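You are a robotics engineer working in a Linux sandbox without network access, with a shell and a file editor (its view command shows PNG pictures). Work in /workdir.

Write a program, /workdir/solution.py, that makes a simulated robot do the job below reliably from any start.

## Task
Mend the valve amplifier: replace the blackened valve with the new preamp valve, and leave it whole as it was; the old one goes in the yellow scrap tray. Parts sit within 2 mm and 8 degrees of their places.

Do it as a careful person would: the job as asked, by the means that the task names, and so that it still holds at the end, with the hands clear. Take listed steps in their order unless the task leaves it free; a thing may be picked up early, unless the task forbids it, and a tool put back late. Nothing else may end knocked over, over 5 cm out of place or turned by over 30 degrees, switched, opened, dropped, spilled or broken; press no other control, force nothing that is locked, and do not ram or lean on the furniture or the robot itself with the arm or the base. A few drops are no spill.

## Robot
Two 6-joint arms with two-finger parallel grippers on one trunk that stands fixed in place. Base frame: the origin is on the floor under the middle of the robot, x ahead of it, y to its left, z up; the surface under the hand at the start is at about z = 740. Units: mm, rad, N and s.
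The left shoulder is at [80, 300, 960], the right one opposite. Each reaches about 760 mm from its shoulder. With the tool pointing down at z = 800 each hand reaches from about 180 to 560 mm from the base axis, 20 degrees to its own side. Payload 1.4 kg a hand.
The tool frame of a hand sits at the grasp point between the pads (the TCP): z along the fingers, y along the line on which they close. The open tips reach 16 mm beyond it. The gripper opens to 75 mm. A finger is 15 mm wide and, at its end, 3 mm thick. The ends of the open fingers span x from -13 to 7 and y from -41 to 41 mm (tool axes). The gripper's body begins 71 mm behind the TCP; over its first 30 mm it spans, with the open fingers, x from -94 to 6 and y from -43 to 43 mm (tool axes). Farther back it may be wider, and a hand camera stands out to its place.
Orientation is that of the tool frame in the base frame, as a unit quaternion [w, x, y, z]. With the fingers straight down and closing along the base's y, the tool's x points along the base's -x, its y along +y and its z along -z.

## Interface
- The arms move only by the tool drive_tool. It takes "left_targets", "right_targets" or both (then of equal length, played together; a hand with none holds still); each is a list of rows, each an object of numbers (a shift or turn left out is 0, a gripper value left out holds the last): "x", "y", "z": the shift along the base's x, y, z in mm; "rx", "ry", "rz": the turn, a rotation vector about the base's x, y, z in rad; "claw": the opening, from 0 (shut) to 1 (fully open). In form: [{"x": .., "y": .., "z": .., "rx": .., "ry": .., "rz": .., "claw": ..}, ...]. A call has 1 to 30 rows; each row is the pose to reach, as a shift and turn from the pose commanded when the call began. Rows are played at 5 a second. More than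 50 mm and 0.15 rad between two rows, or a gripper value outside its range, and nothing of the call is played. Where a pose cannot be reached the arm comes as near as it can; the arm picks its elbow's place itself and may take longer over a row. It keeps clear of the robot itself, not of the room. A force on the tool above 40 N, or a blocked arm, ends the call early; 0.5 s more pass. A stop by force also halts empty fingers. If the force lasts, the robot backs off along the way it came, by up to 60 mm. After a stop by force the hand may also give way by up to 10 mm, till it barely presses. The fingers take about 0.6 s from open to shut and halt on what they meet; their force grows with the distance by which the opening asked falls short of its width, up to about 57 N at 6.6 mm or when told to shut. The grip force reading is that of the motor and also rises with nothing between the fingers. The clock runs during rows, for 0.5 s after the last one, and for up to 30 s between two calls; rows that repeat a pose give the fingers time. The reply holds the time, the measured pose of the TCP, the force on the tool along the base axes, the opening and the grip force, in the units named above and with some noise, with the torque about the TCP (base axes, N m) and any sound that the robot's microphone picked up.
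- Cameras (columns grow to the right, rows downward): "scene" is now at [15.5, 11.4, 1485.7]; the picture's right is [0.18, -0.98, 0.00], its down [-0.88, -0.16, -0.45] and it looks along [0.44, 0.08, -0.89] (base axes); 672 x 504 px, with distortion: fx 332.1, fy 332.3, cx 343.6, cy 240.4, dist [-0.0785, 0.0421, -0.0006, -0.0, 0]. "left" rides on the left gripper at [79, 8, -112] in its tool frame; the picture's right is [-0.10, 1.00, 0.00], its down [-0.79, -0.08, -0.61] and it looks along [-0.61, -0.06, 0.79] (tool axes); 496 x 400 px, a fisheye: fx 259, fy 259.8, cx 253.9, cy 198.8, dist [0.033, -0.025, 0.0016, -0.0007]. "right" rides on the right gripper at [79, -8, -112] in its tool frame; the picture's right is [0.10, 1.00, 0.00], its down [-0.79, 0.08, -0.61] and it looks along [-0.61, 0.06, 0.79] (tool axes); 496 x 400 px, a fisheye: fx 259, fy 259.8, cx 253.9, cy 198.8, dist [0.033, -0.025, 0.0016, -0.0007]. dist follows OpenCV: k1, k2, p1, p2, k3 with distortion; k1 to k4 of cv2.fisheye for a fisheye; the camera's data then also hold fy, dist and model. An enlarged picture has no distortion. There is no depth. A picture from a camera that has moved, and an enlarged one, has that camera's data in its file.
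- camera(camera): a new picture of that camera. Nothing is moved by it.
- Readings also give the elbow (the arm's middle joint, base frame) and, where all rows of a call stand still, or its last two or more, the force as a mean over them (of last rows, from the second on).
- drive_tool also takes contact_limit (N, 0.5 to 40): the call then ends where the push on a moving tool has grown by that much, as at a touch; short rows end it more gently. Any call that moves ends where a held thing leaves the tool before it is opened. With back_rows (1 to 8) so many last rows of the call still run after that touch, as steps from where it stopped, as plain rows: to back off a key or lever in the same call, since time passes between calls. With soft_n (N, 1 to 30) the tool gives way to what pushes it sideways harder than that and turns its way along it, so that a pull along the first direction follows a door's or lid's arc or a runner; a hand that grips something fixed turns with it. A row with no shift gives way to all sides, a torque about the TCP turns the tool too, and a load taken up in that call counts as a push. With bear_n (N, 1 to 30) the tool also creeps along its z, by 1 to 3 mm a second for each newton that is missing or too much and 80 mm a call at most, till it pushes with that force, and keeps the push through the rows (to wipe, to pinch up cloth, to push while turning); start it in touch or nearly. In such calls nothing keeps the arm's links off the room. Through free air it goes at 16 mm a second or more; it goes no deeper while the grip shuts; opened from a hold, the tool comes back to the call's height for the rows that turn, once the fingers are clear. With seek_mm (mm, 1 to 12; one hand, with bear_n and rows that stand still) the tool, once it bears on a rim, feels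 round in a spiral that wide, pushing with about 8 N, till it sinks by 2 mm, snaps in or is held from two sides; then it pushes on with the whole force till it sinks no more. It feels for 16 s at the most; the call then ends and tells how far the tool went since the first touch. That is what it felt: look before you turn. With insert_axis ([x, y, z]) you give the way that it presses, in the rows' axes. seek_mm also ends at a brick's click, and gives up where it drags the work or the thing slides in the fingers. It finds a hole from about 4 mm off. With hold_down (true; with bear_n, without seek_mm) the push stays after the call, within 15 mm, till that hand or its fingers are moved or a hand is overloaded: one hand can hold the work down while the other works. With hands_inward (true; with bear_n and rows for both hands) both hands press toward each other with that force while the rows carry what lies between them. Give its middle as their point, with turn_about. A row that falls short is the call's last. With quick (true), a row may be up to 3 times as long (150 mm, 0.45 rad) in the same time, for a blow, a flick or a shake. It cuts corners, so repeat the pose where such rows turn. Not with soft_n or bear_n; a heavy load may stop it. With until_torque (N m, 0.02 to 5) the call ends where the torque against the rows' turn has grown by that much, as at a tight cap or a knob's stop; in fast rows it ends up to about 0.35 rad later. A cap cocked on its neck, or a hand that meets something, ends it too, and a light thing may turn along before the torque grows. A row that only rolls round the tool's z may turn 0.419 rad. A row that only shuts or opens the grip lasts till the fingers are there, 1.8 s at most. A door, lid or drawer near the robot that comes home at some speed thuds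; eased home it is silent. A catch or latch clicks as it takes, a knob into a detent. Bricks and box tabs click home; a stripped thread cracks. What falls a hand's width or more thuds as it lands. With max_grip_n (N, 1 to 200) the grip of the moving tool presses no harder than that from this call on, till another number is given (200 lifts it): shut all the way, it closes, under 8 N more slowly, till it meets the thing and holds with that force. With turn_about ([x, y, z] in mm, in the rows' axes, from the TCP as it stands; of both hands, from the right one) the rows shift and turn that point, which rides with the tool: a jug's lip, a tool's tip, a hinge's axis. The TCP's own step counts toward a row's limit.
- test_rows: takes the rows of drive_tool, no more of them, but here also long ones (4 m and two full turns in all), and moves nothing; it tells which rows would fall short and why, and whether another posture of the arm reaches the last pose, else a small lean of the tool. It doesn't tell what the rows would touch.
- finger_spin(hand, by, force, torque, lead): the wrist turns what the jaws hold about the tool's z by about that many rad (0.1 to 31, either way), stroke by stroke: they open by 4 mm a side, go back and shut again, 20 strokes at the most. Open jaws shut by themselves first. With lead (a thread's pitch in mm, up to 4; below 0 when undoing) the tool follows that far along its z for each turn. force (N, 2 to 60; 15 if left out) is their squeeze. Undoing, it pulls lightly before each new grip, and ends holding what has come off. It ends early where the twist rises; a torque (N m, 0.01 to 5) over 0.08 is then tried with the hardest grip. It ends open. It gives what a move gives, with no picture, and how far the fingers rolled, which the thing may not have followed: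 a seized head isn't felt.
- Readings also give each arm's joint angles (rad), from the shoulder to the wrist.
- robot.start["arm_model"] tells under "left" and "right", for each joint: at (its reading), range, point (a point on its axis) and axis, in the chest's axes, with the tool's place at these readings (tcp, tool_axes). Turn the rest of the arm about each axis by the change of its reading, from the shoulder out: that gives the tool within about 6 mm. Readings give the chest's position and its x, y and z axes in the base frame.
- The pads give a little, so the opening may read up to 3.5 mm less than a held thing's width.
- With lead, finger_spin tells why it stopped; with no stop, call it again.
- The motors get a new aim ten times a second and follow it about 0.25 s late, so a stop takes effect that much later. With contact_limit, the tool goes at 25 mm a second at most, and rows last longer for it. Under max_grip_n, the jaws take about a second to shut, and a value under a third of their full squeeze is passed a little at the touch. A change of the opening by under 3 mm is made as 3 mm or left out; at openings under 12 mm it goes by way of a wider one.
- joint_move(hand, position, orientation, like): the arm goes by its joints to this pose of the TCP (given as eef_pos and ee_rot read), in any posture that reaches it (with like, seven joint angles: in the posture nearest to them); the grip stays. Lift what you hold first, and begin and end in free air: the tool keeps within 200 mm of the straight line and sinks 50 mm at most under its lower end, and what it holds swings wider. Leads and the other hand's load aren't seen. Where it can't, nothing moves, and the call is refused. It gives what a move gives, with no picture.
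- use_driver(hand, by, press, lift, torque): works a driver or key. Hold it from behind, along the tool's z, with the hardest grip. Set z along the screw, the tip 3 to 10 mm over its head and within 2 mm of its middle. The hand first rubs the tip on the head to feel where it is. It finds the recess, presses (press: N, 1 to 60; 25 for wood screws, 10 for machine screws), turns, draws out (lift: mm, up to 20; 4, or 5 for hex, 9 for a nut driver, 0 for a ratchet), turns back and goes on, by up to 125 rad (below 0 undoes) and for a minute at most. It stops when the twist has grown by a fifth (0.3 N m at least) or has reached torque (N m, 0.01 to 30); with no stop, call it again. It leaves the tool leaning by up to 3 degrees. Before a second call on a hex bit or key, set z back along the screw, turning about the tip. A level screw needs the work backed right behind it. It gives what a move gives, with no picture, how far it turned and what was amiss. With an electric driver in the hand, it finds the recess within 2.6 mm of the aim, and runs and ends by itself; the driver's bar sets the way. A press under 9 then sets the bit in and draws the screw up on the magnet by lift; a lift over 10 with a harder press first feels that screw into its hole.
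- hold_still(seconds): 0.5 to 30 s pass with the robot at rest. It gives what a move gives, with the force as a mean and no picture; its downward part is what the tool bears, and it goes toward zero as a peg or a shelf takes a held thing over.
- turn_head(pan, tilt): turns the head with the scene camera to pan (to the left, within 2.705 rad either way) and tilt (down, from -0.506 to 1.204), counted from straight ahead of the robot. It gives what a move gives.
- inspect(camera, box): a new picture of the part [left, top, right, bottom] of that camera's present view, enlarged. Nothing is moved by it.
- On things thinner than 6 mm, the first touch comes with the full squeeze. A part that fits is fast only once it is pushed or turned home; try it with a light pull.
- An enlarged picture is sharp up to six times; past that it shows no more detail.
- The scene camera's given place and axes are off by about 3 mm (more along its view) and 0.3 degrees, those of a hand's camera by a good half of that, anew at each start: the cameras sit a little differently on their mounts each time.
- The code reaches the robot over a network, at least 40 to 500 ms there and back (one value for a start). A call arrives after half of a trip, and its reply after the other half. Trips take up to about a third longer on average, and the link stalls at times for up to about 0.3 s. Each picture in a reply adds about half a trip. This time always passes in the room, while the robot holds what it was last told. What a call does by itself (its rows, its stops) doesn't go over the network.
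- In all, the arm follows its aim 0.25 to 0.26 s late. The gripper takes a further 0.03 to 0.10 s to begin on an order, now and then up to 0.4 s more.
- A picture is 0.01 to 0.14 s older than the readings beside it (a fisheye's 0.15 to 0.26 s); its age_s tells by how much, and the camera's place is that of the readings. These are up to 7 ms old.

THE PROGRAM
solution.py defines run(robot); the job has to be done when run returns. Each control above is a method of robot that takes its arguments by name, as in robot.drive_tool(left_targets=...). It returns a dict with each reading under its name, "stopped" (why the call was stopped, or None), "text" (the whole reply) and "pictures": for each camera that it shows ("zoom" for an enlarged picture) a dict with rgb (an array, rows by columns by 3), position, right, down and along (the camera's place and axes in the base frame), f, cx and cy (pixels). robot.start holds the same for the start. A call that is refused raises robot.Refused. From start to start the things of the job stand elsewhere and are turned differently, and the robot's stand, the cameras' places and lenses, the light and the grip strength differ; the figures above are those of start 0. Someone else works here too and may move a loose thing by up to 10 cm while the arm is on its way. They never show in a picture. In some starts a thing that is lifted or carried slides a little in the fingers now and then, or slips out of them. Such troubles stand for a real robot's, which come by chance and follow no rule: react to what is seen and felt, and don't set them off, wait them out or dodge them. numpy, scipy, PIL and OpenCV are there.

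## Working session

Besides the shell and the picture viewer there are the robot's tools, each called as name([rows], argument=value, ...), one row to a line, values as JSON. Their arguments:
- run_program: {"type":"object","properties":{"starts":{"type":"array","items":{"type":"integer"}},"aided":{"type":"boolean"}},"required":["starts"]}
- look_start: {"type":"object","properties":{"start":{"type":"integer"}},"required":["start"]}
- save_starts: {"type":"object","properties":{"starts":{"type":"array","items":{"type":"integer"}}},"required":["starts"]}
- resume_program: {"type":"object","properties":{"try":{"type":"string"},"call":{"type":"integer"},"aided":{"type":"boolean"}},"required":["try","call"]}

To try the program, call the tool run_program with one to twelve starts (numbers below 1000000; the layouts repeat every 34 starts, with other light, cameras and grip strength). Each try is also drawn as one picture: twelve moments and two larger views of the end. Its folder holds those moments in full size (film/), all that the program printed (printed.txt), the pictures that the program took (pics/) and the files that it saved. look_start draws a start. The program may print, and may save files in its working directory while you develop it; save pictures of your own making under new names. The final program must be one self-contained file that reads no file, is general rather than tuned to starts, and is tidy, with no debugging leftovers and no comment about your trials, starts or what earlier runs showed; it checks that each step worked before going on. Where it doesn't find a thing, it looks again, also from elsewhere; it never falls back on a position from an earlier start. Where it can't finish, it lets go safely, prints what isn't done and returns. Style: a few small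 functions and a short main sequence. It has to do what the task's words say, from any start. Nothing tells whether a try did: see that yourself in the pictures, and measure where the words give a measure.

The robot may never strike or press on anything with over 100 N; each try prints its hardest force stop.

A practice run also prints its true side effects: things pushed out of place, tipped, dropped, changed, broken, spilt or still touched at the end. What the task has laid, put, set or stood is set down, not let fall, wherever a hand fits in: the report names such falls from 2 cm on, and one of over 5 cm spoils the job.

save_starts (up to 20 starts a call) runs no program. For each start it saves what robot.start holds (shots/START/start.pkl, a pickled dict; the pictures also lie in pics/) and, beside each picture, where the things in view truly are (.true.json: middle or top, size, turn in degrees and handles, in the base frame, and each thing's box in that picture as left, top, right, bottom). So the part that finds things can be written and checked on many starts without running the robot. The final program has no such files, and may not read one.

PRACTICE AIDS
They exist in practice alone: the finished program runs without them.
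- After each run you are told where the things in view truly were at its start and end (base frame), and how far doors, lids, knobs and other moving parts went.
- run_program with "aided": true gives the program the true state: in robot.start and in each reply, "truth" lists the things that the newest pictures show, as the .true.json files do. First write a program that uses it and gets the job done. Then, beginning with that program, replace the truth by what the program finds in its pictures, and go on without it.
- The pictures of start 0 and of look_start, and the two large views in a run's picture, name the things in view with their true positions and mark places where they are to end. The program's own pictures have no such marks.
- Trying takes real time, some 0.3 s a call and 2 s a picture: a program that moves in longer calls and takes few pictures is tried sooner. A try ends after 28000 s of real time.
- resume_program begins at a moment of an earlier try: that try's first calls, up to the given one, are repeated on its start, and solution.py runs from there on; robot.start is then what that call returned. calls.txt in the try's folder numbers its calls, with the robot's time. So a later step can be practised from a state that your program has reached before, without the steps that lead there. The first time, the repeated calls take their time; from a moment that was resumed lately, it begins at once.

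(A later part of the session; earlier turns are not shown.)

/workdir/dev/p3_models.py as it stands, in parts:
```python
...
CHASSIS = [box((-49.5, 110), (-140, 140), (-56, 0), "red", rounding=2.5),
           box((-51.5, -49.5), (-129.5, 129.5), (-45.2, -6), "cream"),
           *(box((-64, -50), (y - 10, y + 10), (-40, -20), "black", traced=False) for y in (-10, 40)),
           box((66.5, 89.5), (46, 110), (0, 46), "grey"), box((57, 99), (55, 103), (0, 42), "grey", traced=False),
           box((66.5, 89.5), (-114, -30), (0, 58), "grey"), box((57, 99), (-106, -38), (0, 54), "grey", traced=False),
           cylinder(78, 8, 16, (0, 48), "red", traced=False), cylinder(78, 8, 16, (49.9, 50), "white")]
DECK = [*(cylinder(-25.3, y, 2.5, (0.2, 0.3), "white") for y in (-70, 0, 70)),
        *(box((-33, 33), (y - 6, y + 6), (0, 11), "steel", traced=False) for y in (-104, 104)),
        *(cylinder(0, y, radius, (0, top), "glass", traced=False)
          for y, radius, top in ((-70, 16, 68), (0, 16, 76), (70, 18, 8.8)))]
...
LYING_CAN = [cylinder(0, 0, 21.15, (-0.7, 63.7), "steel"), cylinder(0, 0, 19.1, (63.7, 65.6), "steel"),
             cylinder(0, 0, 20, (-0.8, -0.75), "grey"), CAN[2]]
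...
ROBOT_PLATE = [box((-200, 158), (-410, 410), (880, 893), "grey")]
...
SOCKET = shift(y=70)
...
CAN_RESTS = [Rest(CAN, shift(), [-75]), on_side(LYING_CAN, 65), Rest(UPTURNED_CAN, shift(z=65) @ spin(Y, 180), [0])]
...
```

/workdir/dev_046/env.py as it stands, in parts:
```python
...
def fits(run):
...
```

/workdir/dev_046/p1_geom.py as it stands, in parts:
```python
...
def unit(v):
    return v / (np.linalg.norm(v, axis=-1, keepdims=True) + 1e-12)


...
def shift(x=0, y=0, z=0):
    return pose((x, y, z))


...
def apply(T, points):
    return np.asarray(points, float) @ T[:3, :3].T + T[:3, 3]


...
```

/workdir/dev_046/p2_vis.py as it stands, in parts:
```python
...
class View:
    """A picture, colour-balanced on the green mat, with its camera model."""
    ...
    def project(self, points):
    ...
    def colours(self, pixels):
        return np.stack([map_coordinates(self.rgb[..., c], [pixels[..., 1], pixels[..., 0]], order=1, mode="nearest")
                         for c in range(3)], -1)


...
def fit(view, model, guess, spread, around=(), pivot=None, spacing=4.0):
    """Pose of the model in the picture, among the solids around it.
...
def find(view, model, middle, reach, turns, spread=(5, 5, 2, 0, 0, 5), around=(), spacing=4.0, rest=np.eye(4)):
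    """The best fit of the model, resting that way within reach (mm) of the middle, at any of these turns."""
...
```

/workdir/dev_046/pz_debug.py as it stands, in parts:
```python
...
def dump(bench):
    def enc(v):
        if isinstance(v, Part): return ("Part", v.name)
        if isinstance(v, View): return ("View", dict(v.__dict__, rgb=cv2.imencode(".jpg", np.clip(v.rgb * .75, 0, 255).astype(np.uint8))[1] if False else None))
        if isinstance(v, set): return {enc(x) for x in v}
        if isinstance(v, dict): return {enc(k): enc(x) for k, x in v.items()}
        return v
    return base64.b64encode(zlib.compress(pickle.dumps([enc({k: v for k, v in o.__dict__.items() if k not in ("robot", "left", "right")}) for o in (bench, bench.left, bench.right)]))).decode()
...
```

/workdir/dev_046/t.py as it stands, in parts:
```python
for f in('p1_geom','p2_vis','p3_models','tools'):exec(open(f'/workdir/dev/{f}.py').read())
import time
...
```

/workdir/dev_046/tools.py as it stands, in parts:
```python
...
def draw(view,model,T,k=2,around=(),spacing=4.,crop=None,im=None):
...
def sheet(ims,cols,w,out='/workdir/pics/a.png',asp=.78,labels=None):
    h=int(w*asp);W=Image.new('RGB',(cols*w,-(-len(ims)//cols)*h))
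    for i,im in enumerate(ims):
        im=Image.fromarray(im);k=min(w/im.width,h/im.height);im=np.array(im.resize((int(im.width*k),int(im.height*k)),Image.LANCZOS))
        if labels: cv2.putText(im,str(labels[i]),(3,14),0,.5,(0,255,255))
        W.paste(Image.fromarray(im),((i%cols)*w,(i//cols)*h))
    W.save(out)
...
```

View /workdir/runs/049_start30/film.png

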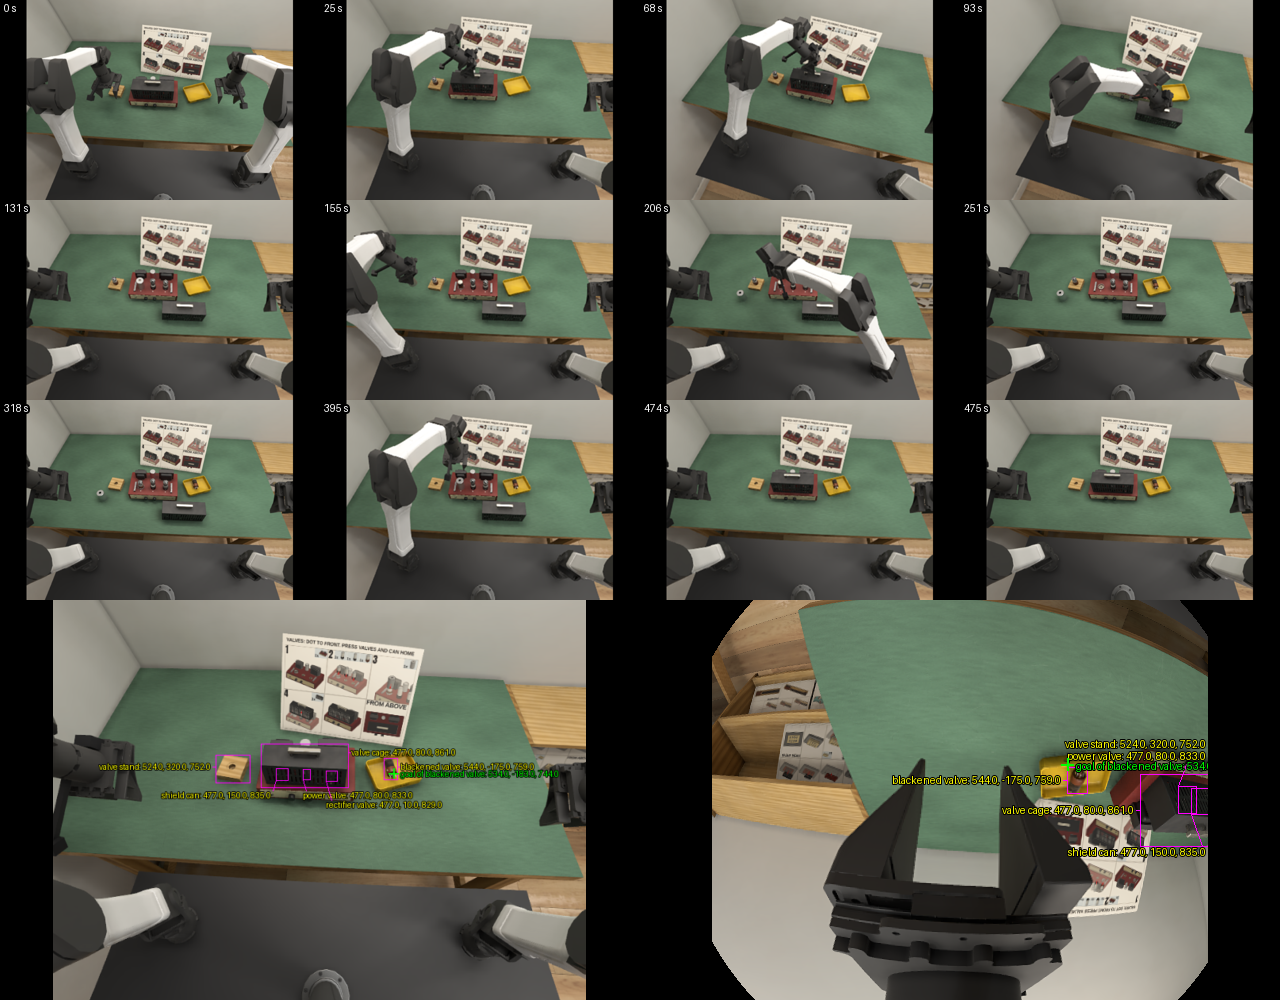

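```bash
cd /workdir && cat > dev/check_valve.py <<'E'
import sys, glob, os, json, re, numpy as np, cv2
src = "".join(open(f"/workdir/dev/{p}.py").read() for p in ("p1_geom", "p2_vis", "p3_models"))
exec(src)
def load(path):
    d = json.load(open(path.replace(".png", ".json"))); d["rgb"] = cv2.imread(path)[..., ::-1]; return d
tiles = []
for d in sorted(sum((glob.glob(f"/workdir/runs/{p}_*") for p in sys.argv[1:]), [])):
    pics = sorted(glob.glob(d + "/pics/*.png"))
    last_right = max(i for i, p in enumerate(pics) if "right" in os.path.basename(p))
    first_left = next(i for i in range(last_right, len(pics)) if "left" in os.path.basename(pics[i]))
    k = next(i for i in range(first_left, len(pics)) if "scene" in os.path.basename(pics[i]))
    wide = View(load(pics[k])); view = View(load(pics[k + 1]), wide.gain)
    amp = fit(view, CHASSIS + DECK, find(wide, CHASSIS + DECK, shift(430, 30, 802), 200, range(-30, 31, 6)).pose, (3, 3, 2, 0, 0, 1)).pose
    c = view.project(apply(amp @ SOCKET, (0, 0, 25))); r = 55 * view.f[0] / np.linalg.norm(amp[:3, 3] - view.eye)
    t = cv2.getRectSubPix(view.rgb, (int(2 * r), int(2 * r)), tuple(map(float, c)))
    t = np.clip(cv2.resize(t, (280, 280), interpolation=cv2.INTER_CUBIC) * 1.3, 0, 255).astype(np.uint8)[..., ::-1].copy()
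    cv2.putText(t, os.path.basename(d)[4:], (4, 18), 0, 0.6, (0, 255, 255), 2); tiles.append(t)
while len(tiles) % 5: tiles.append(0 * tiles[0])
cv2.imwrite("/workdir/dev/valves.png", np.vstack([np.hstack(tiles[i:i + 5]) for i in range(0, len(tiles), 5)]))
E
python3 dev/check_valve.py 049 050; ls runs/050_start32/pics | grep png | tr '\n' ' '
```

```text
000_left.png 000_right.png 000_scene.png 007_scene.png 008_zoom.png 011_left.png 014_left.png 018_left.png 026_zoom.png 029_zoom.png 033_zoom.png 059_scene.png 060_zoom.png 061_zoom.png 064_scene.png 065_zoom.png 069_left.png 074_left.png 084_left.png 087_left.png 090_left.png 110_scene.png 111_zoom.png 112_zoom.png 114_scene.png 115_zoom.png 118_right.png 122_right.png 124_right.png 141_right.png 155_scene.png 156_zoom.png 157_zoom.png 159_scene.png 160_zoom.png 163_left.png 167_left.png 176_left.png 177_zoom.png 180_left.png 181_zoom.png 184_left.png 185_zoom.png 207_scene.png 208_zoom.png 210_scene.png 211_zoom.png 212_zoom.png 215_left.png 220_scene.png 221_zoom.png 222_zoom.png 223_zoom.png 224_zoom.png 228_left.png 232_left.png 276_scene.png 277_zoom.png 278_zoom.png 281_left.png 284_left.png 326_scene.png 327_zoom.png 328_zoom.png 332_left.png 336_left.png 377_scene.png 378_zoom.png 379_zoom.png 382_left.png 386_left.png 394_left.png 396_left.png 398_left.png 435_scene.png 436_zoom.png 438_scene.png 439_zoom.png 440_zoom.png 443_left.png 447_left.png 456_zoom.png 458_zoom.png 460_zoom.png 463_zoom.png 479_scene.png 480_zoom.png 481_zoom.png 
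```

View /workdir/dev/valves.png

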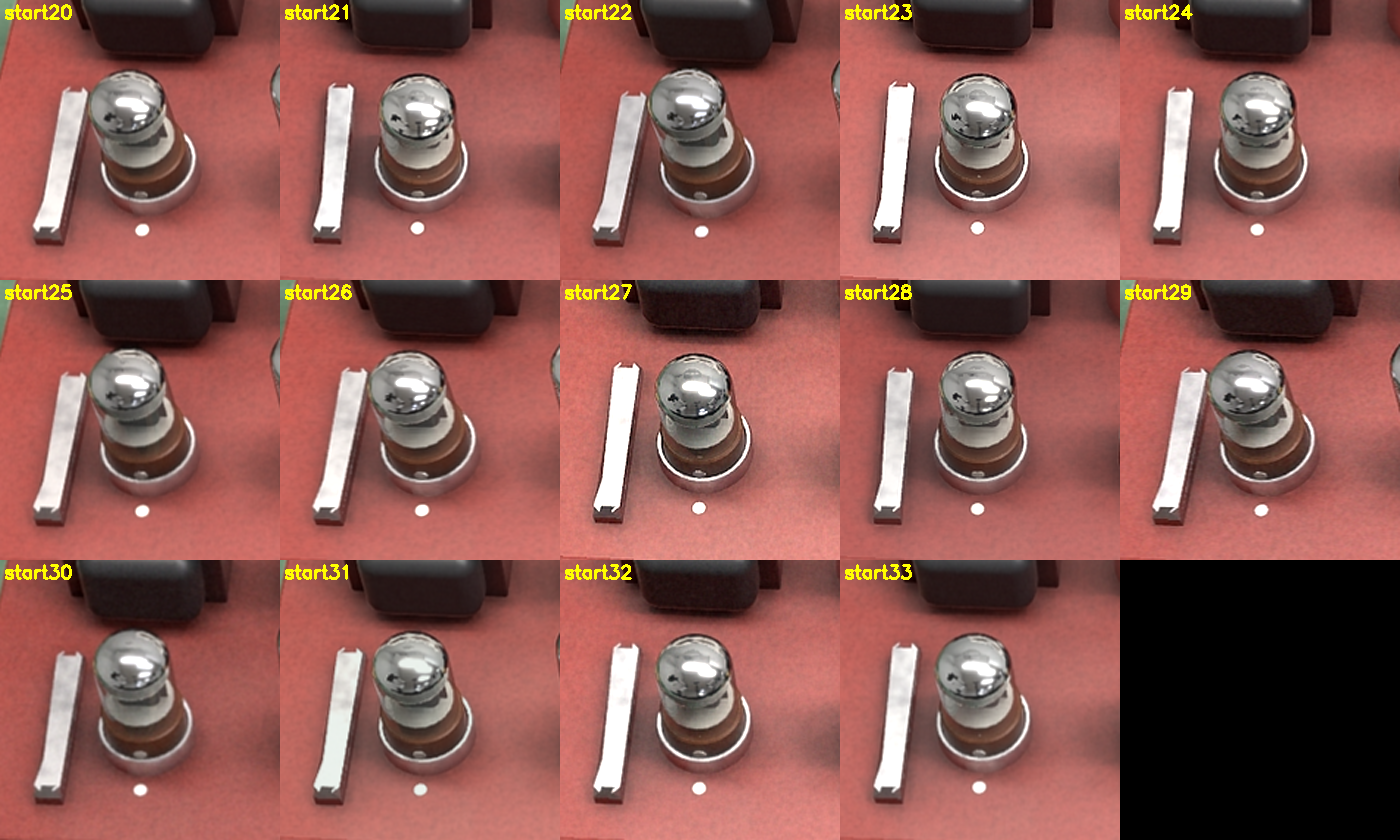

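```bash
cd /workdir && python3 - <<'E'
import cv2, numpy as np
names = "212_zoom 215_left 222_zoom 223_zoom 224_zoom 228_left 232_left 278_zoom 281_left 284_left 328_zoom 332_left 336_left 379_zoom 382_left 386_left".split()
T = []
for n in names:
    t = cv2.resize(cv2.imread(f"runs/050_start32/pics/{n}.png"), (380, 295)); cv2.putText(t, n, (4, 18), 0, 0.6, (0, 255, 255), 2); T.append(t)
cv2.imwrite("dev/s32.png", np.vstack([np.hstack(T[i:i + 4]) for i in range(0, 16, 4)]))
E
```

```text
(no output)
```

View /workdir/dev/s32.png

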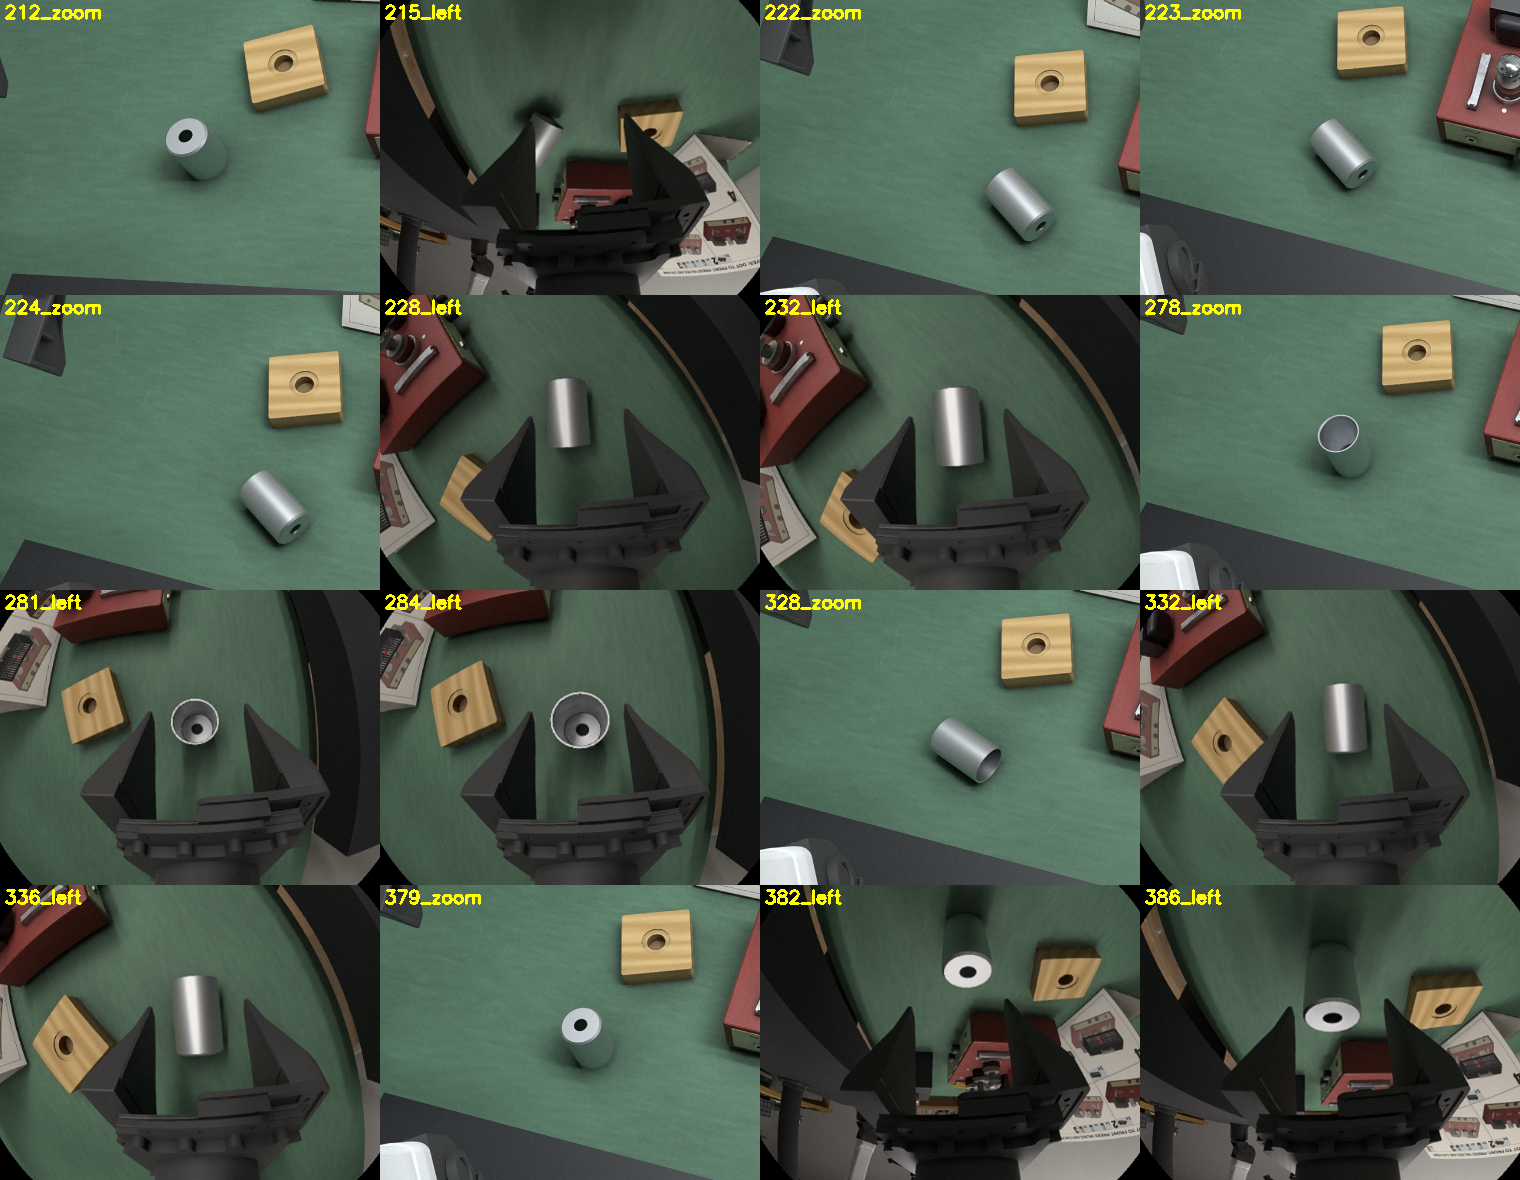

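```bash
cd /workdir && cp solution.py final_049.py && md5sum solution.py && sed -n 180,200p runs/050_start32/calls.txt; cat dev/t_moved.py | head -n 40; python3 - <<'E'
import json
for n in ("212_zoom","215_left"):
    d=json.load(open(f"runs/050_start32/pics/{n}.json")); print(n, {k:v for k,v in d.items() if k in ("position","along","age_s","t")})
E
ls runs/050_start32/film
```

```text
ce20a5133d138d48186f95b7801246e4  solution.py
180 269.8 s turn_head
181 269.9 s camera
182 270.1 s inspect
183 270.4 s inspect
184 277.5 s drive_tool
185 279.9 s drive_tool
186 280.0 s camera
187 283.3 s drive_tool
188 287.1 s drive_tool
189 288.3 s turn_head
190 288.4 s camera
191 292.3 s inspect
192 292.6 s inspect
193 295.9 s inspect
194 299.1 s inspect
195 306.3 s drive_tool
196 308.7 s drive_tool
197 308.8 s camera
198 310.3 s drive_tool
199 311.3 s drive_tool
200 312.9 s drive_tool

# ---- practice only: the can is moved behind the program's back while another step is in work
_complete2 = complete
WAYS = [(-85, 30), (-50, 85), (0, 100), (70, 70), (-60, -80), (-5, -100)]
def complete(bench, part, deliver, is_done):
    ok = _complete2(bench, part, deliver, is_done)
    if part is CAN_PART and deliver is put_aside and ok:
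        believed, arm = bench.places[part], bench.left
        T = locate(bench, part)
        fetch(bench, arm, part, T, part.grip)
        key = (round((bench.amp[0, 3] - 377) / 50), round((bench.amp[1, 3] + 20) / 50))
        k = {(0, 0): 4, (0, 1): 0, (0, 2): 1, (0, 3): 2, (1, 0): 5, (1, 1): 1, (1, 2): 2, (2, 1): 5, (2, 2): 3}[key]
        spot = bench.table @ shift(*WAYS[k]) @ part.aside
        spot = spot @ spin(Z, max(0, heading_of(arm.outward(spot)) + 75 - 108))
        carry(bench, arm, spot, (70, 24)); set_down(bench, arm, spot)
        bench.places[part] = believed
    return ok
212_zoom {'position': [21.0, 3.5, 1490.0], 'along': [0.5046, 0.0262, -0.863], 'age_s': 0.039}
215_left {'position': [301.7, 466.3, 913.7], 'along': [0.0949, -0.8277, -0.5531], 'age_s': 0.227}
00_0s.png
01_39s.png
02_85s.png
03_118s.png
04_155s.png
05_236s.png
06_288s.png
07_444s.png
08_508s.png
09_564s.png
10_658s.png
11_696s.png
```

```bash
cd /workdir && cat > solution.py <<'E'
def show(tag, r):
    print(tag, r.get("t"), r.get("left_eef_pos"), r.get("left_force"), [(t["name"], t.get("centre"), t.get("yaw"), t.get("tilt")) for t in r.get("truth", []) if "can" in t["name"]], [l for l in r["text"].split("\n") if "heard" in l])
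def run(robot):
    show("start", robot.start)
    show("left", robot.camera(camera="left"))
    show("scene", robot.camera(camera="scene"))
    for k in range(6):
        show("down", robot.drive_tool(left_targets=[dict(z=-10), dict(z=-19), dict(z=-19)]))
        show("left", robot.camera(camera="left"))
E
```

```text
(no output)
```

resume_program(try="050_start32", call=184, aided=true)

```text
start 32: the program ran to its end; ended at 286 s after 14 calls; force stops 0; side effects: none; picture: runs/051_start32/film.png
truly, at the start (base frame, mm): valve cage middle [377.0, 30.0, 861.0], turned -90.0 degrees; preamp valve middle [423.0, 282.0, 784.0], turned -70.0 degrees; power valve middle [377.0, 30.0, 833.0], turned -90.0 degrees; rectifier valve middle [377.0, -40.0, 829.0], turned -90.0 degrees; shield can middle [377.0, 100.0, 835.0], turned -90.0 degrees; yellow scrap tray top [457.0, -270.0, 744.0], turned -126.0 degrees; valve stand middle [423.0, 282.0, 752.0], turned -70.0 degrees; yellow scrap tray middle [457.0, -270.0, 755.0], turned -126.0 degrees; valve amplifier middle [400.0, 30.0, 800.0], turned -90.0 degrees; leaflet middle [618.0, 62.0, 873.0], turned -90.0 degrees
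truly, at the end (base frame, mm): valve cage middle [246.0, -143.0, 799.0], turned -90.0 degrees; preamp valve middle [377.0, 100.0, 824.0], turned -89.0 degrees; power valve middle [377.0, 30.0, 833.0], turned -90.0 degrees; rectifier valve middle [377.0, -40.0, 829.0], turned -90.0 degrees; shield can middle [279.0, 263.0, 760.0], turned 149.0 degrees; blackened valve middle [463.0, -270.0, 760.0], turned -82.0 degrees; yellow scrap tray top [457.0, -270.0, 744.0], turned -126.0 degrees; valve stand middle [424.0, 282.0, 752.0], turned -70.0 degrees; yellow scrap tray middle [457.0, -270.0, 755.0], turned -126.0 degrees; valve amplifier middle [400.0, 30.0, 800.0], turned -90.0 degrees; leaflet middle [618.0, 62.0, 873.0], turned -90.0 degrees
start 277.5 [314.3, 354.5, 942.5] [-2.5, -1.2, -1.9] [('shield can', [314.0, 347.0, 773.0], -165.0, 0)] []
left None None None [('shield can', [314.0, 347.0, 773.0], -165.0, 0)] []
scene None None None [('shield can', [314.0, 347.0, 773.0], -165.0, 0)] []
down 279.1 [312.8, 353.9, 924.6] [0.0, -0.5, 1.9] [('shield can', [314.0, 347.0, 773.0], -165.0, 0)] []
left None None None [('shield can', [314.0, 347.0, 773.0], -165.0, 0)] []
down 280.4 [312.0, 353.4, 906.5] [-0.6, -0.5, 1.7] [('shield can', [314.0, 347.0, 773.0], -165.0, 0)] []
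left None None None [('shield can', [314.0, 347.0, 773.0], -165.0, 0)] []
down 281.8 [312.5, 353.4, 888.5] [-1.3, 0.1, 0.9] [('shield can', [314.0, 347.0, 773.0], -165.0, 0)] []
left None None None [('shield can', [314.0, 347.0, 773.0], -165.0, 0)] []
down 283.3 [311.8, 353.9, 869.5] [0.7, 0.0, 1.6] [('shield can', [314.0, 347.0, 773.0], -165.0, 0)] []
left None None None [('shield can', [314.0, 347.0, 773.0], -165.0, 0)] []
down 284.6 [312.4, 354.5, 850.0] [-0.7, -0.4, 1.8] [('shield can', [277.0, 260.0, 776.0], 179.0, 55)] []
left None None None [('shield can', [271.0, 249.0, 767.0], 162.0, 77)] []
down 286.1 [313.0, 354.3, 830.6] [0.4, -0.4, 1.0] [('shield can', [279.0, 263.0, 760.0], 149.0, 90)] []
left None None None [('shield can', [279.0, 263.0, 760.0], 149.0, 90)] []
```

```bash
cd /workdir && cp final_049.py solution.py && cat dev/env.py; grep -l "lay_ready\|stand_up" runs/*/printed.txt | tr '\n' ' '
```

```text
for f in ('p1_geom','p2_vis','p3_models','tools','bundle'): exec(open(f'/workdir/dev/{f}.py').read())
def fits(run):
    out={}
    with open(f'/workdir/runs/{run}/fits.pkl','rb') as f:
        while True:
            try: n,w,d,model,guess,spread,pivot,around,spacing,r=pickle.load(f)
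            except EOFError: return out
            v=View.__new__(View);v.__dict__.update(d)
            v.rgb=cv2.imread(f'/workdir/runs/{run}/view{v.tag}.png')[...,::-1].astype(np.float32)/.75
            out[n]=dict(where=w,view=v,model=[Solid(*s) for s in model],guess=guess,spread=spread,pivot=pivot,around=[] if isinstance(around,str) else [Solid(*s) for s in around],spacing=spacing,fit=Fit(*r))
runs/019_start12/printed.txt runs/020_start12/printed.txt runs/039_start147/printed.txt runs/039_start149/printed.txt runs/039_start150/printed.txt runs/039_start151/printed.txt 
```

```bash
cd /workdir && grep -c "shield \[.*\] .* \(8[5-9]\|9[0-5]\)\(;\|$\)" runs/*/printed.txt | grep -v ":0"; for r in 039_start147 039_start149 039_start150 039_start151 046_start188 020_start12; do echo == $r; grep -E "look_for|shield \[" runs/$r/printed.txt | sed -E 's/ +/ /g' | cut -c1-200 | head -n 24; done; cat dev/tools.py | head -n 40
```

```text
runs/015_start2/printed.txt:1
runs/016_start0/printed.txt:1
runs/016_start4/printed.txt:1
runs/016_start5/printed.txt:1
runs/016_start7/printed.txt:1
runs/017_start12/printed.txt:1
runs/019_start12/printed.txt:5
runs/020_start12/printed.txt:3
runs/026_start109/printed.txt:1
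runs/027_start109/printed.txt:1
runs/028_start109/printed.txt:1
runs/039_start147/printed.txt:3
runs/039_start149/printed.txt:2
runs/039_start150/printed.txt:1
runs/039_start151/printed.txt:2
runs/046_start188/printed.txt:1
== 039_start147
 truth cage [477, 80, 861] 0 0; preamp [524, 309, 784] 4 0; power [477, 80, 833] 0 0; rectifier [477, 10, 829] 0 0; shield [477, 150, 835] 0 0; stand [524, 309, 752] 4 0; yellow [570, -213, 755] -16 0
 fit13 best<look_for<locate pose [344.5 -89.8 742.4 -0.1 -0. 0.3] d [-13. 2.9 0.2 -0.1 -0. 19.9] share 0.94 n 286
 truth shield [477, 150, 912] 0 0
 truth shield [390, 376, 916] -75 1
 truth shield [387, 374, 843] -76 1
 truth shield [389, 374, 773] -76 0
 fit31 best<look_for<locate pose [385.2 374.6 742.4 0. 0. -74.7] d [ 1.7 -0.6 0.1 0. 0. -0. ] share 0.75 n 74
 fit33 best<look_for<locate<stage pose [385.3 374.7 742.1 0. 0. -74.6] d [ 1.8 -0.4 -0.1 0. 0. 0.1] share 0.75 n 74
 truth shield [287, 365, 761] 261 90
 truth shield [290, 364, 760] 261 90
 fit46 best<look_for<locate<stage pose [284.4 335.3 756.2 -63.3 73.2 63.2] d [-3.3 4.7 -7.2 -0.2 0.1 -8.6] share 0.82 n 175
 truth shield [380, 349, 773] 215 180
 fit56 best<look_for<locate pose [377.3 350.6 805.1 -1.6 180. 0. ] d [ 2.2 3.1 -2.1 -0. -0. 0.7] share 0.84 n 127
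 truth shield [295, 367, 760] 262 90
 fit62 best<look_for<locate pose [289.7 338.2 756.1 -63.7 73. 63.7] d [-2.2 4.6 -7.3 -0.2 0.2 -7.9] share 0.82 n 178
 truth shield [302, 363, 773] -54 0
 fit68 best<look_for<locate pose [298.8 362.8 742.1 0. 0. -74.6] d [-2. 0.2 -0.2 0. 0. 0. ] share 0.77 n 75
 truth shield [303, 363, 914] -54 1
 truth shield [474, 139, 921] 20 1
 truth shield [477, 148, 901] 20 0
 truth shield [477, 150, 835] 20 0
== 039_start149
 truth cage [377, 80, 861] 0 0; preamp [430, 310, 784] 0 0; power [377, 80, 833] 0 0; rectifier [377, 10, 829] 0 0; shield [377, 150, 835] 0 0; stand [430, 310, 752] 0 0; yellow [435, -201, 755] 1 0; 
 fit13 best<look_for<locate pose [245.3 -89.3 743.6 -1.2 -2. -0.6] d [-0.7 -5.1 -3.4 -1.3 -1.9 9.6] share 0.80 n 227
 truth shield [377, 151, 910] 0 1
 truth shield [294, 356, 912] -75 3
 truth shield [298, 357, 846] -76 4
 truth shield [291, 368, 773] -75 0
 fit29 best<look_for<locate pose [289.7 370.4 747.3 0. 0. -75.2] d [-0.5 -0.8 0.1 0. 0. -0.1] share 0.78 n 75
 fit31 best<look_for<locate<stage pose [289.7 370.3 747.4 0. 0. -75.2] d [-0.5 -0.9 0.3 0. 0. -0.1] share 0.81 n 76
 truth shield [302, 357, 760] 264 90
 fit41 best<look_for<locate<stage pose [298.9 329.3 762.3 -64.7 71.7 65.3] d [-1.6 5.5 -6. 0.4 0.1 -5.6] share 0.79 n 174
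 truth shield [283, 340, 773] 218 180
 fit51 best<look_for<locate pose [281.4 341.9 811.4 -0.1 180. 0. ] d [ 1.2 -1.1 -0.7 0. 0. 0.2] share 0.99 n 141
 truth shield [293, 375, 760] 171 90
 fit57 best<look_for<locate pose [288.6 348.8 761.8 -62.5 73.1 63.1] d [-1.8 4. -6.6 0.3 0.2 -8.5] share 0.82 n 179
 truth shield [286, 377, 773] -8 0
 fit65 best<look_for<locate pose [284.8 379.8 747.2 0. 0. -75.2] d [-2.1 -2.4 0. 0. 0. -0.1] share 0.77 n 75
 truth shield [284, 378, 912] -8 0
 truth shield [371, 161, 914] 61 5
 truth shield [377, 148, 902] 62 0
 truth shield [377, 150, 835] 61 0
== 039_start150
 truth cage [427, 30, 861] 0 0; preamp [477, 279, 784] 3 0; power [427, 30, 833] 0 0; rectifier [427, -40, 829] 0 0; shield [427, 100, 835] 0 0; stand [477, 279, 752] 3 0; yellow [488, -266, 755] -1 0
 fit13 best<look_for<locate pose [ 305.4 -138.6 736.8 -2.3 -2.8 -1.5] d [-1.6 -5.1 -6.6 -2.6 -2.6 8.5] share 0.69 n 218
 truth shield [427, 100, 912] 0 0
 truth shield [338, 324, 913] -74 1
 truth shield [311, 182, 773] 244 180
 fit27 best<look_for<locate pose [298.7 278.7 742.9 0. 0. -75. ] d [0. 0. 0. 0. 0. 0.] share 0.00 n 0
 fit28 best<look_for<locate pose [314.4 186. 808.4 0.1 180. -0. ] d [ 3.2 -0.9 0.4 -0. 0. -0.1] share 0.99 n 143
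 fit29 best<look_for<locate pose [558.8 173.9 828.4 57.2 76.6 -58.1] d [-1.4 4.7 2.4 -0. 0.8 15.8] share 0.35 n 60
 fit30 best<look_for<locate pose [ 544.3 -171.5 762. 17.6 87.7 -16.9] d [-10. -8.7 -2. 0.1 -1.2 8. ] share 0.02 n 12
 fit31 look_for<locate pose [427.2 107.1 803.2 1.1 -0.5 -0. ] d [-3.3 2.7 -1.7 1.1 -0.5 0. ] share 0.13 n 32
 fit32 best<look_for<locate pose [ 526.7 91.2 823.7 -108. 29. 112.6] d [ 0.1 1.5 -2.3 1. 2.1 0.2] share 0.15 n 31
 fit33 best<look_for<locate pose [ 571.6 -325.5 762.1 39.4 82.8 -39.1] d [-11.3 -4. -1.9 -0.3 -0.8 9.7] share 0.00 n 5
 truth shield [285, 315, 760] 249 90
 fit41 best<look_for<locate pose [279.3 292.2 756.4 -53.7 77.3 54. ] d [-12. 6. -7.7 0.5 -0.3 -20.5] share 0.75 n 164
 truth shield [285, 311, 773] 249 0
 fit48 best<look_for<locate pose [288.3 315.8 743.2 0. 0. -75.1] d [ 2.1 -0. 0.3 0. 0. -0. ] share 0.98 n 84
 truth shield [284, 312, 917] 249 0
 truth shield [340, 318, 915] 248 1
 truth shield [344, 318, 846] 248 1
 truth shield [344, 318, 773] 248 0
 fit70 best<look_for<locate pose [347.6 322.4 743.5 0. 0. -75.1] d [ 1.8 2.7 0.6 0. 0. -0.1] share 0.98 n 85
 fit73 best<look_for<locate<stage pose [347.6 322.4 743.5 0. 0. -75.1] d [ 1.8 2.7 0.6 0. 0. -0.1] share 0.98 n 85
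== 039_start151
 truth cage [377, 130, 861] 0 0; preamp [423, 379, 784] -12 0; power [377, 130, 833] 0 0; rectifier [377, 60, 829] 0 0; shield [377, 200, 835] 0 0; stand [423, 379, 752] -12 0; amplifier [400, 130, 80
 fit13 best<look_for<locate pose [257.4 -41.5 727.4 -0.8 -2.1 0.1] d [ -8.7 -2.1 -0.9 -0.4 -2.2 -19.9] share 0.81 n 233
 truth shield [379, 201, 926] 0 0
 truth shield [291, 414, 932] -75 2
 truth shield [291, 414, 847] -75 2
 truth shield [293, 418, 773] -75 0
 fit29 best<look_for<locate pose [301.7 420.9 727.8 0. 0. -74.9] d [ 1.8 -1.3 -0.4 0. 0. 0.1] share 0.77 n 75
 fit31 best<look_for<locate<stage pose [301.7 420.8 727.9 0. 0. -74.9] d [ 1.8 -1.4 -0.4 0. 0. 0.1] share 0.77 n 75
 truth shield [292, 411, 760] -89 90
 fit41 best<look_for<locate<stage pose [303.6 385. 741.7 -70.1 68.8 70.5] d [-12.6 -0.7 -7.7 -0.1 0.3 -28.6] share 0.77 n 176
 truth shield [289, 432, 773] 259 180
 fit51 best<look_for<locate pose [297.7 435.9 791.3 -1.1 180. 0. ] d [ 3.6 2.7 -2. 0. -0. 0.7] share 0.98 n 137
 truth shield [291, 428, 760] -88 90
 fit61 best<look_for<locate pose [303.5 402.2 741.5 -71.1 68.1 71.3] d [ 2.5 3.8 -7.9 0. 0.1 2.5] share 0.80 n 180
 truth shield [290, 423, 773] -44 0
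 fit71 best<look_for<locate pose [298.6 426.1 727.8 0. 0. -74.9] d [-1. -0. -0.5 0. 0. 0.1] share 0.75 n 75
 truth shield [291, 422, 927] -43 0
 truth shield [375, 204, 927] 43 2
 truth shield [376, 199, 903] 43 1
 truth shield [377, 200, 835] 44 0
== 046_start188
 truth cage [377, 30, 861] 0 0; preamp [432, 297, 784] -7 0; power [377, 30, 833] 0 0; shield [377, 100, 835] 0 0; stand [432, 297, 752] -7 0; yellow [440, -240, 755] 0 0
 fit13 best<look_for<locate pose [ 249.7 -140.5 738.4 -2. -2. -0.7] d [-8.9 -3.9 -2.6 -2.2 -1.8 9.5] share 0.75 n 229
 truth shield [377, 96, 912] -1 0
 truth shield [322, 345, 918] -74 3
 truth shield [321, 335, 839] -77 0
 truth shield [324, 334, 773] -76 0
 fit29 best<look_for<locate pose [325.9 336.4 741.2 0. 0. -75.2] d [ 1.5 0.2 0.2 0. 0. -0. ] share 0.76 n 74
 fit40 best<look_for<locate pose [ 421.6 -241.7 754.8 -5.4 93.5 5. ] d [ 1.2 -1.6 -1.5 -0.3 3.6 6.7] share 0.79 n 104
 fit60 best<look_for<locate pose [325.9 336.4 741.1 0. 0. -75.2] d [ 0. 0.1 0.1 0. 0. -0. ] share 0.78 n 75
 truth shield [244, 345, 773] -77 0
 fit67 best<look_for<locate pose [254.7 360.2 766.3 -48.5 87.3 41.4] d [-9.9 11.9 4.2 -6.4 2.5 -2.9] share 0.17 n 41
 fit68 best<look_for<locate pose [245.9 346.9 741.2 0. 0. -75.2] d [ 1.3 0.2 0.2 0. 0. -0. ] share 0.81 n 78
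 fit69 best<look_for<locate pose [254.7 363. 764.9 -32.4 90.8 28.8] d [-3.4 -0. 2.8 -3.3 3.8 8.8] share 0.13 n 31
 truth shield [245, 344, 918] -76 1
 truth shield [175, 64, 760] 248 90
 fit84 best<look_for<locate pose [275.3 193.5 741. 0. 0. -75.1] d [0. 0. 0. 0. 0. 0.] share 0.00 n 0
 fit85 best<look_for<locate pose [232.6 314.3 741. 0. 0. -75.1] d [ 0. 0. 0. 0. 0. -0.] share 0.00 n 0
 fit86 best<look_for<locate pose [163.2 34.4 761.5 -52.8 77.6 53.3] d [ 2.7 -4.2 -0.6 0.6 -0.4 8.6] share 0.68 n 33
 fit87 best<look_for<locate pose [163.5 489.5 761.7 69. 69.6 -68.5] d [-2.5 -1.9 -0.5 0.2 -0.2 0.8] share 0.17 n 14
 fit88 best<look_for<locate pose [ 185.6 -425.5 761.6 91.5 51.5 -91.4] d [ 0.1 1.7 -0.5 -0.1 -0.1 -1. ] share 0.02 n 6
 fit89 best<look_for<locate pose [164. 489.2 761.6 68.8 69.4 -68.3] d [-4.7 -1.1 -0.6 -0. -0.4 1.1] share 0.06 n 10
 fit93 best<look_for<locate pose [162.5 34.9 761.6 -52.4 77.6 53. ] d [ 3.6 -1.7 -0.5 0.7 -0.4 8.1] share 0.73 n 35
 fit96 best<look_for<locate pose [161.4 35.4 761.3 -54.3 76.2 55.1] d [ 3.1 -1.5 -0.9 1. -0.7 10.8] share 0.60 n 26
 fit99 best<look_for<locate pose [166.3 33. 761.9 -60.3 74.9 58.7] d [-15.8 4.5 -0.3 -0.6 -0.8 -13. ] share 0.51 n 23
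== 020_start12
 truth cage [244, -143, 799] 0 0; preamp [423, 269, 784] 3 0; power [377, 30, 833] 0 0; rectifier [377, -40, 829] 0 0; shield [245, 180, 760] -75 90; blackened [377, 100, 824] 0 0; stand [423, 269, 75
 fit2 best<look_for<locate pose [241.4 210.1 759.5 58. 75.8 -58. ] d [-6.5 -2.9 -3.1 0. 0. 14.9] share 0.43 n 107
 fit3 best<look_for<locate pose [258.1 149.6 758.5 -80.3 61.4 80.3] d [ -7.4 -2.7 -4.1 0. 0. -15.1] share 0.43 n 100
 fit4 best<look_for<locate pose [472.1 130.6 825.8 -59.9 74.8 59.9] d [ 2.1 2.9 1.2 -0. 0. -12.9] share 0.12 n 42
 fit5 best<look_for<locate pose [344.3 549.1 763.1 -7.5 89.8 7.5] d [ 1.7 -2. 0.5 -0. 0. 9.3] share 0.11 n 35
 truth shield [282, 309, 760] 70 90
 fit12 best<look_for<locate pose [297.3 340.7 758.7 83.8 58.6 -83.8] d [ 17. -2.5 -3.8 0. -0. -20.3] share 0.73 n 145
 truth shield [290, 318, 760] 250 90
 fit20 best<look_for<locate pose [283.6 289.3 756.4 -54.8 77.4 54.8] d [ 8.7 1.4 -6.1 0. 0. 10.3] share 0.70 n 158
 truth shield [292, 327, 773] 250 0
 fit28 best<look_for<locate pose [294.4 326.9 741.1 0. 0. -69.6] d [ 2.9 2.8 -0.4 0. 0. 0.2] share 0.91 n 83
 truth shield [288, 329, 914] 241 0
 truth shield [263, 148, 914] 240 3
 truth shield [262, 141, 839] 241 1
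 truth shield [265, 141, 773] 241 0
 fit47 best<look_for<locate pose [268.5 140.8 741.3 0. 0. -69.7] d [ 1.3 0.9 -0.2 0. 0. 0.1] share 0.98 n 89
 fit58 best<look_for<locate pose [ 439.8 -251. 756. -6. 89.9 6. ] d [-1.1 -0.7 -1.1 -0. 0. 7.5] share 0.59 n 78
 fit77 best<look_for<locate pose [268.5 140.8 741.3 0. 0. -69.7] d [ 1.3 0.9 -0.2 0. 0. 0.1] share 0.98 n 89
 truth shield [265, 139, 904] 240 8
 truth shield [372, 99, 919] -51 6
 truth shield [378, 102, 901] -49 0
 truth shield [377, 100, 835] -50 0
 fit93 best<look_for<locate pose [ 252.7 -143.3 738.5 0.2 -2.3 -0. ] d [ 0.7 2.7 -2.9 0.5 -2.3 -10.2] share 0.70 n 211
 fit111 look_for<locate pose [382.7 30.1 801.4 -0.2 -0.6 0.1] d [ 1.9 -0.4 -2. -0.2 -0.6 -0.1] share 0.96 n 237
import json,pickle,sys,os,glob
from PIL import Image
np.set_printoptions(precision=2,suppress=True,linewidth=170)
def load(path):
    if not path.startswith('/'): path='/workdir/runs/'+path
    d=json.load(open(path.replace('.png','.json')));d['rgb']=np.array(Image.open(path).convert('RGB'));return d
def draw(view,model,T,k=2,around=(),spacing=4.,crop=None,im=None):
    if im is None: im=cv2.resize((255*np.clip(view.rgb/255,0,1)**.75).astype(np.uint8),None,fx=k,fy=k,interpolation=cv2.INTER_CUBIC)
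    e=visible_edges(view,model,T,around,spacing)
    if len(e.points):
        f,w=nearest_edges(view,e,2)
        for p,a,b in zip(e.pixels,f,w):
            cv2.circle(im,tuple(np.rint(((p+.5)*k-.5)*16).astype(int)),int(8*k+4),(0,255,0) if b>.2 and abs(a)<1.2 else (255,255,0) if b>.2 else (255,0,255),-1,cv2.LINE_AA,4)
    if crop:
        lo=np.maximum(e.pixels.min(0)-crop,0)*k;hi=(e.pixels.max(0)+crop)*k;im=im[int(lo[1]):int(hi[1]),int(lo[0]):int(hi[0])]
    return im
def sheet(ims,cols,w,out='/workdir/pics/a.png',asp=.78,labels=None):
    h=int(w*asp);W=Image.new('RGB',(cols*w,-(-len(ims)//cols)*h))
    for i,im in enumerate(ims):
        im=Image.fromarray(im);k=min(w/im.width,h/im.height);im=np.array(im.resize((int(im.width*k),int(im.height*k)),Image.LANCZOS))
        if labels: cv2.putText(im,str(labels[i]),(3,14),0,.5,(0,255,255))
        W.paste(Image.fromarray(im),((i%cols)*w,(i//cols)*h))
    W.save(out)
def show6(g): return np.r_[g[:3],g[3:]/DEG]
```

```bash
cd /workdir && cat > dev/canway.py <<'E'
exec(open('/workdir/dev/env.py').read())
cases = []
for run, ns in {"039_start147": (46, 62), "039_start149": (41, 57), "039_start150": (41,), "039_start151": (41, 61), "020_start12": (2, 12, 20), "046_start188": (86, 93)}.items():
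    F = fits(run)
    for n in ns: cases.append((f"{run[4:]}/{n}", F[n]["view"], F[n]["fit"].pose, ROBOT_PLATE))
wide = View(load("050_start32/pics/220_scene.png"))
for n, at in ((222, (279, 263)), (223, (279, 263)), (224, (279, 263)), (328, (290, 320))):
    v = View(load(f"050_start32/pics/{n}_zoom.png"), wide.gain); r = CAN_RESTS[1]
    f = find(v, r.model, shift(*at, 740), 45, r.turns, r.spread, (), 2, r.pose)
    cases.append((f"s32/{n}", v, f.pose, ROBOT_PLATE))
pickle.dump([(a, b.__dict__, c) for a, b, c, d in cases], open("/workdir/dev/canway.pkl", "wb"))
ims = [draw(v, LYING_CAN, T, 2, ar, 2, crop=25) for _, v, T, ar in cases]
sheet(ims, 6, 250, out="/workdir/dev/a.png", asp=0.9, labels=[c[0] for c in cases])
for name, v, T, ar in cases:
    for end, z, rr in (("open", -0.8, 15), ("top", 65.6, 13)):
        n = T[:3, 2] * (1 if z > 0 else -1); facing = unit(v.eye - apply(T, (0, 0, z))) @ n
        if facing > 0:
            a = np.linspace(0, 6.28, 20); print(name, end, f"facing {facing:.2f}", np.median(v.colours(v.project(apply(T, np.c_[rr * np.cos(a), rr * np.sin(a), 0 * a + z]))), 0), "middle", v.colours(v.project(apply(T, [(0, 0, z)])))[0])
E
python3 dev/canway.py
```

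```text
start147/46 open facing 0.43 [62.72 62.09 62.56] middle [78.99 79.98 77.34]
start147/62 open facing 0.43 [64.11 62.85 63.13] middle [77.46 76.2  75.23]
start149/41 open facing 0.41 [68.16 67.92 68.59] middle [89.88 90.   92.18]
start149/57 open facing 0.44 [64.56 63.76 63.54] middle [84.25 84.79 85.53]
start150/41 open facing 0.41 [62.65 61.64 61.29] middle [83.05 82.15 81.4 ]
start151/41 open facing 0.42 [65.55 65.62 65.4 ] middle [87.1  86.67 87.49]
start151/61 open facing 0.43 [63.56 63.5  63.56] middle [83.28 83.89 82.94]
start12/2 top facing 0.10 [77.54 92.26 81.27] middle [82.   88.42 82.55]
start12/12 top facing 0.42 [70.09 86.01 74.03] middle [14.5  17.7  17.27]
start12/20 open facing 0.43 [58.26 57.64 57.32] middle [77.13 75.8  75.9 ]
start188/86 open facing 0.11 [93.32 92.53 92.18] middle [92.89 90.82 91.55]
start188/93 open facing 0.10 [91.5  89.2  88.78] middle [92.98 90.8  89.98]
s32/222 top facing 0.39 [74.88 94.15 80.16] middle [25.08 25.91 23.24]
s32/223 open facing 0.41 [75.83 94.53 81.06] middle [15.86 21.65 18.31]
s32/224 top facing 0.39 [75.94 94.68 80.26] middle [18.59 20.61 19.34]
s32/328 open facing 0.41 [69.2  69.87 70.24] middle [92.62 94.59 93.3 ]
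```

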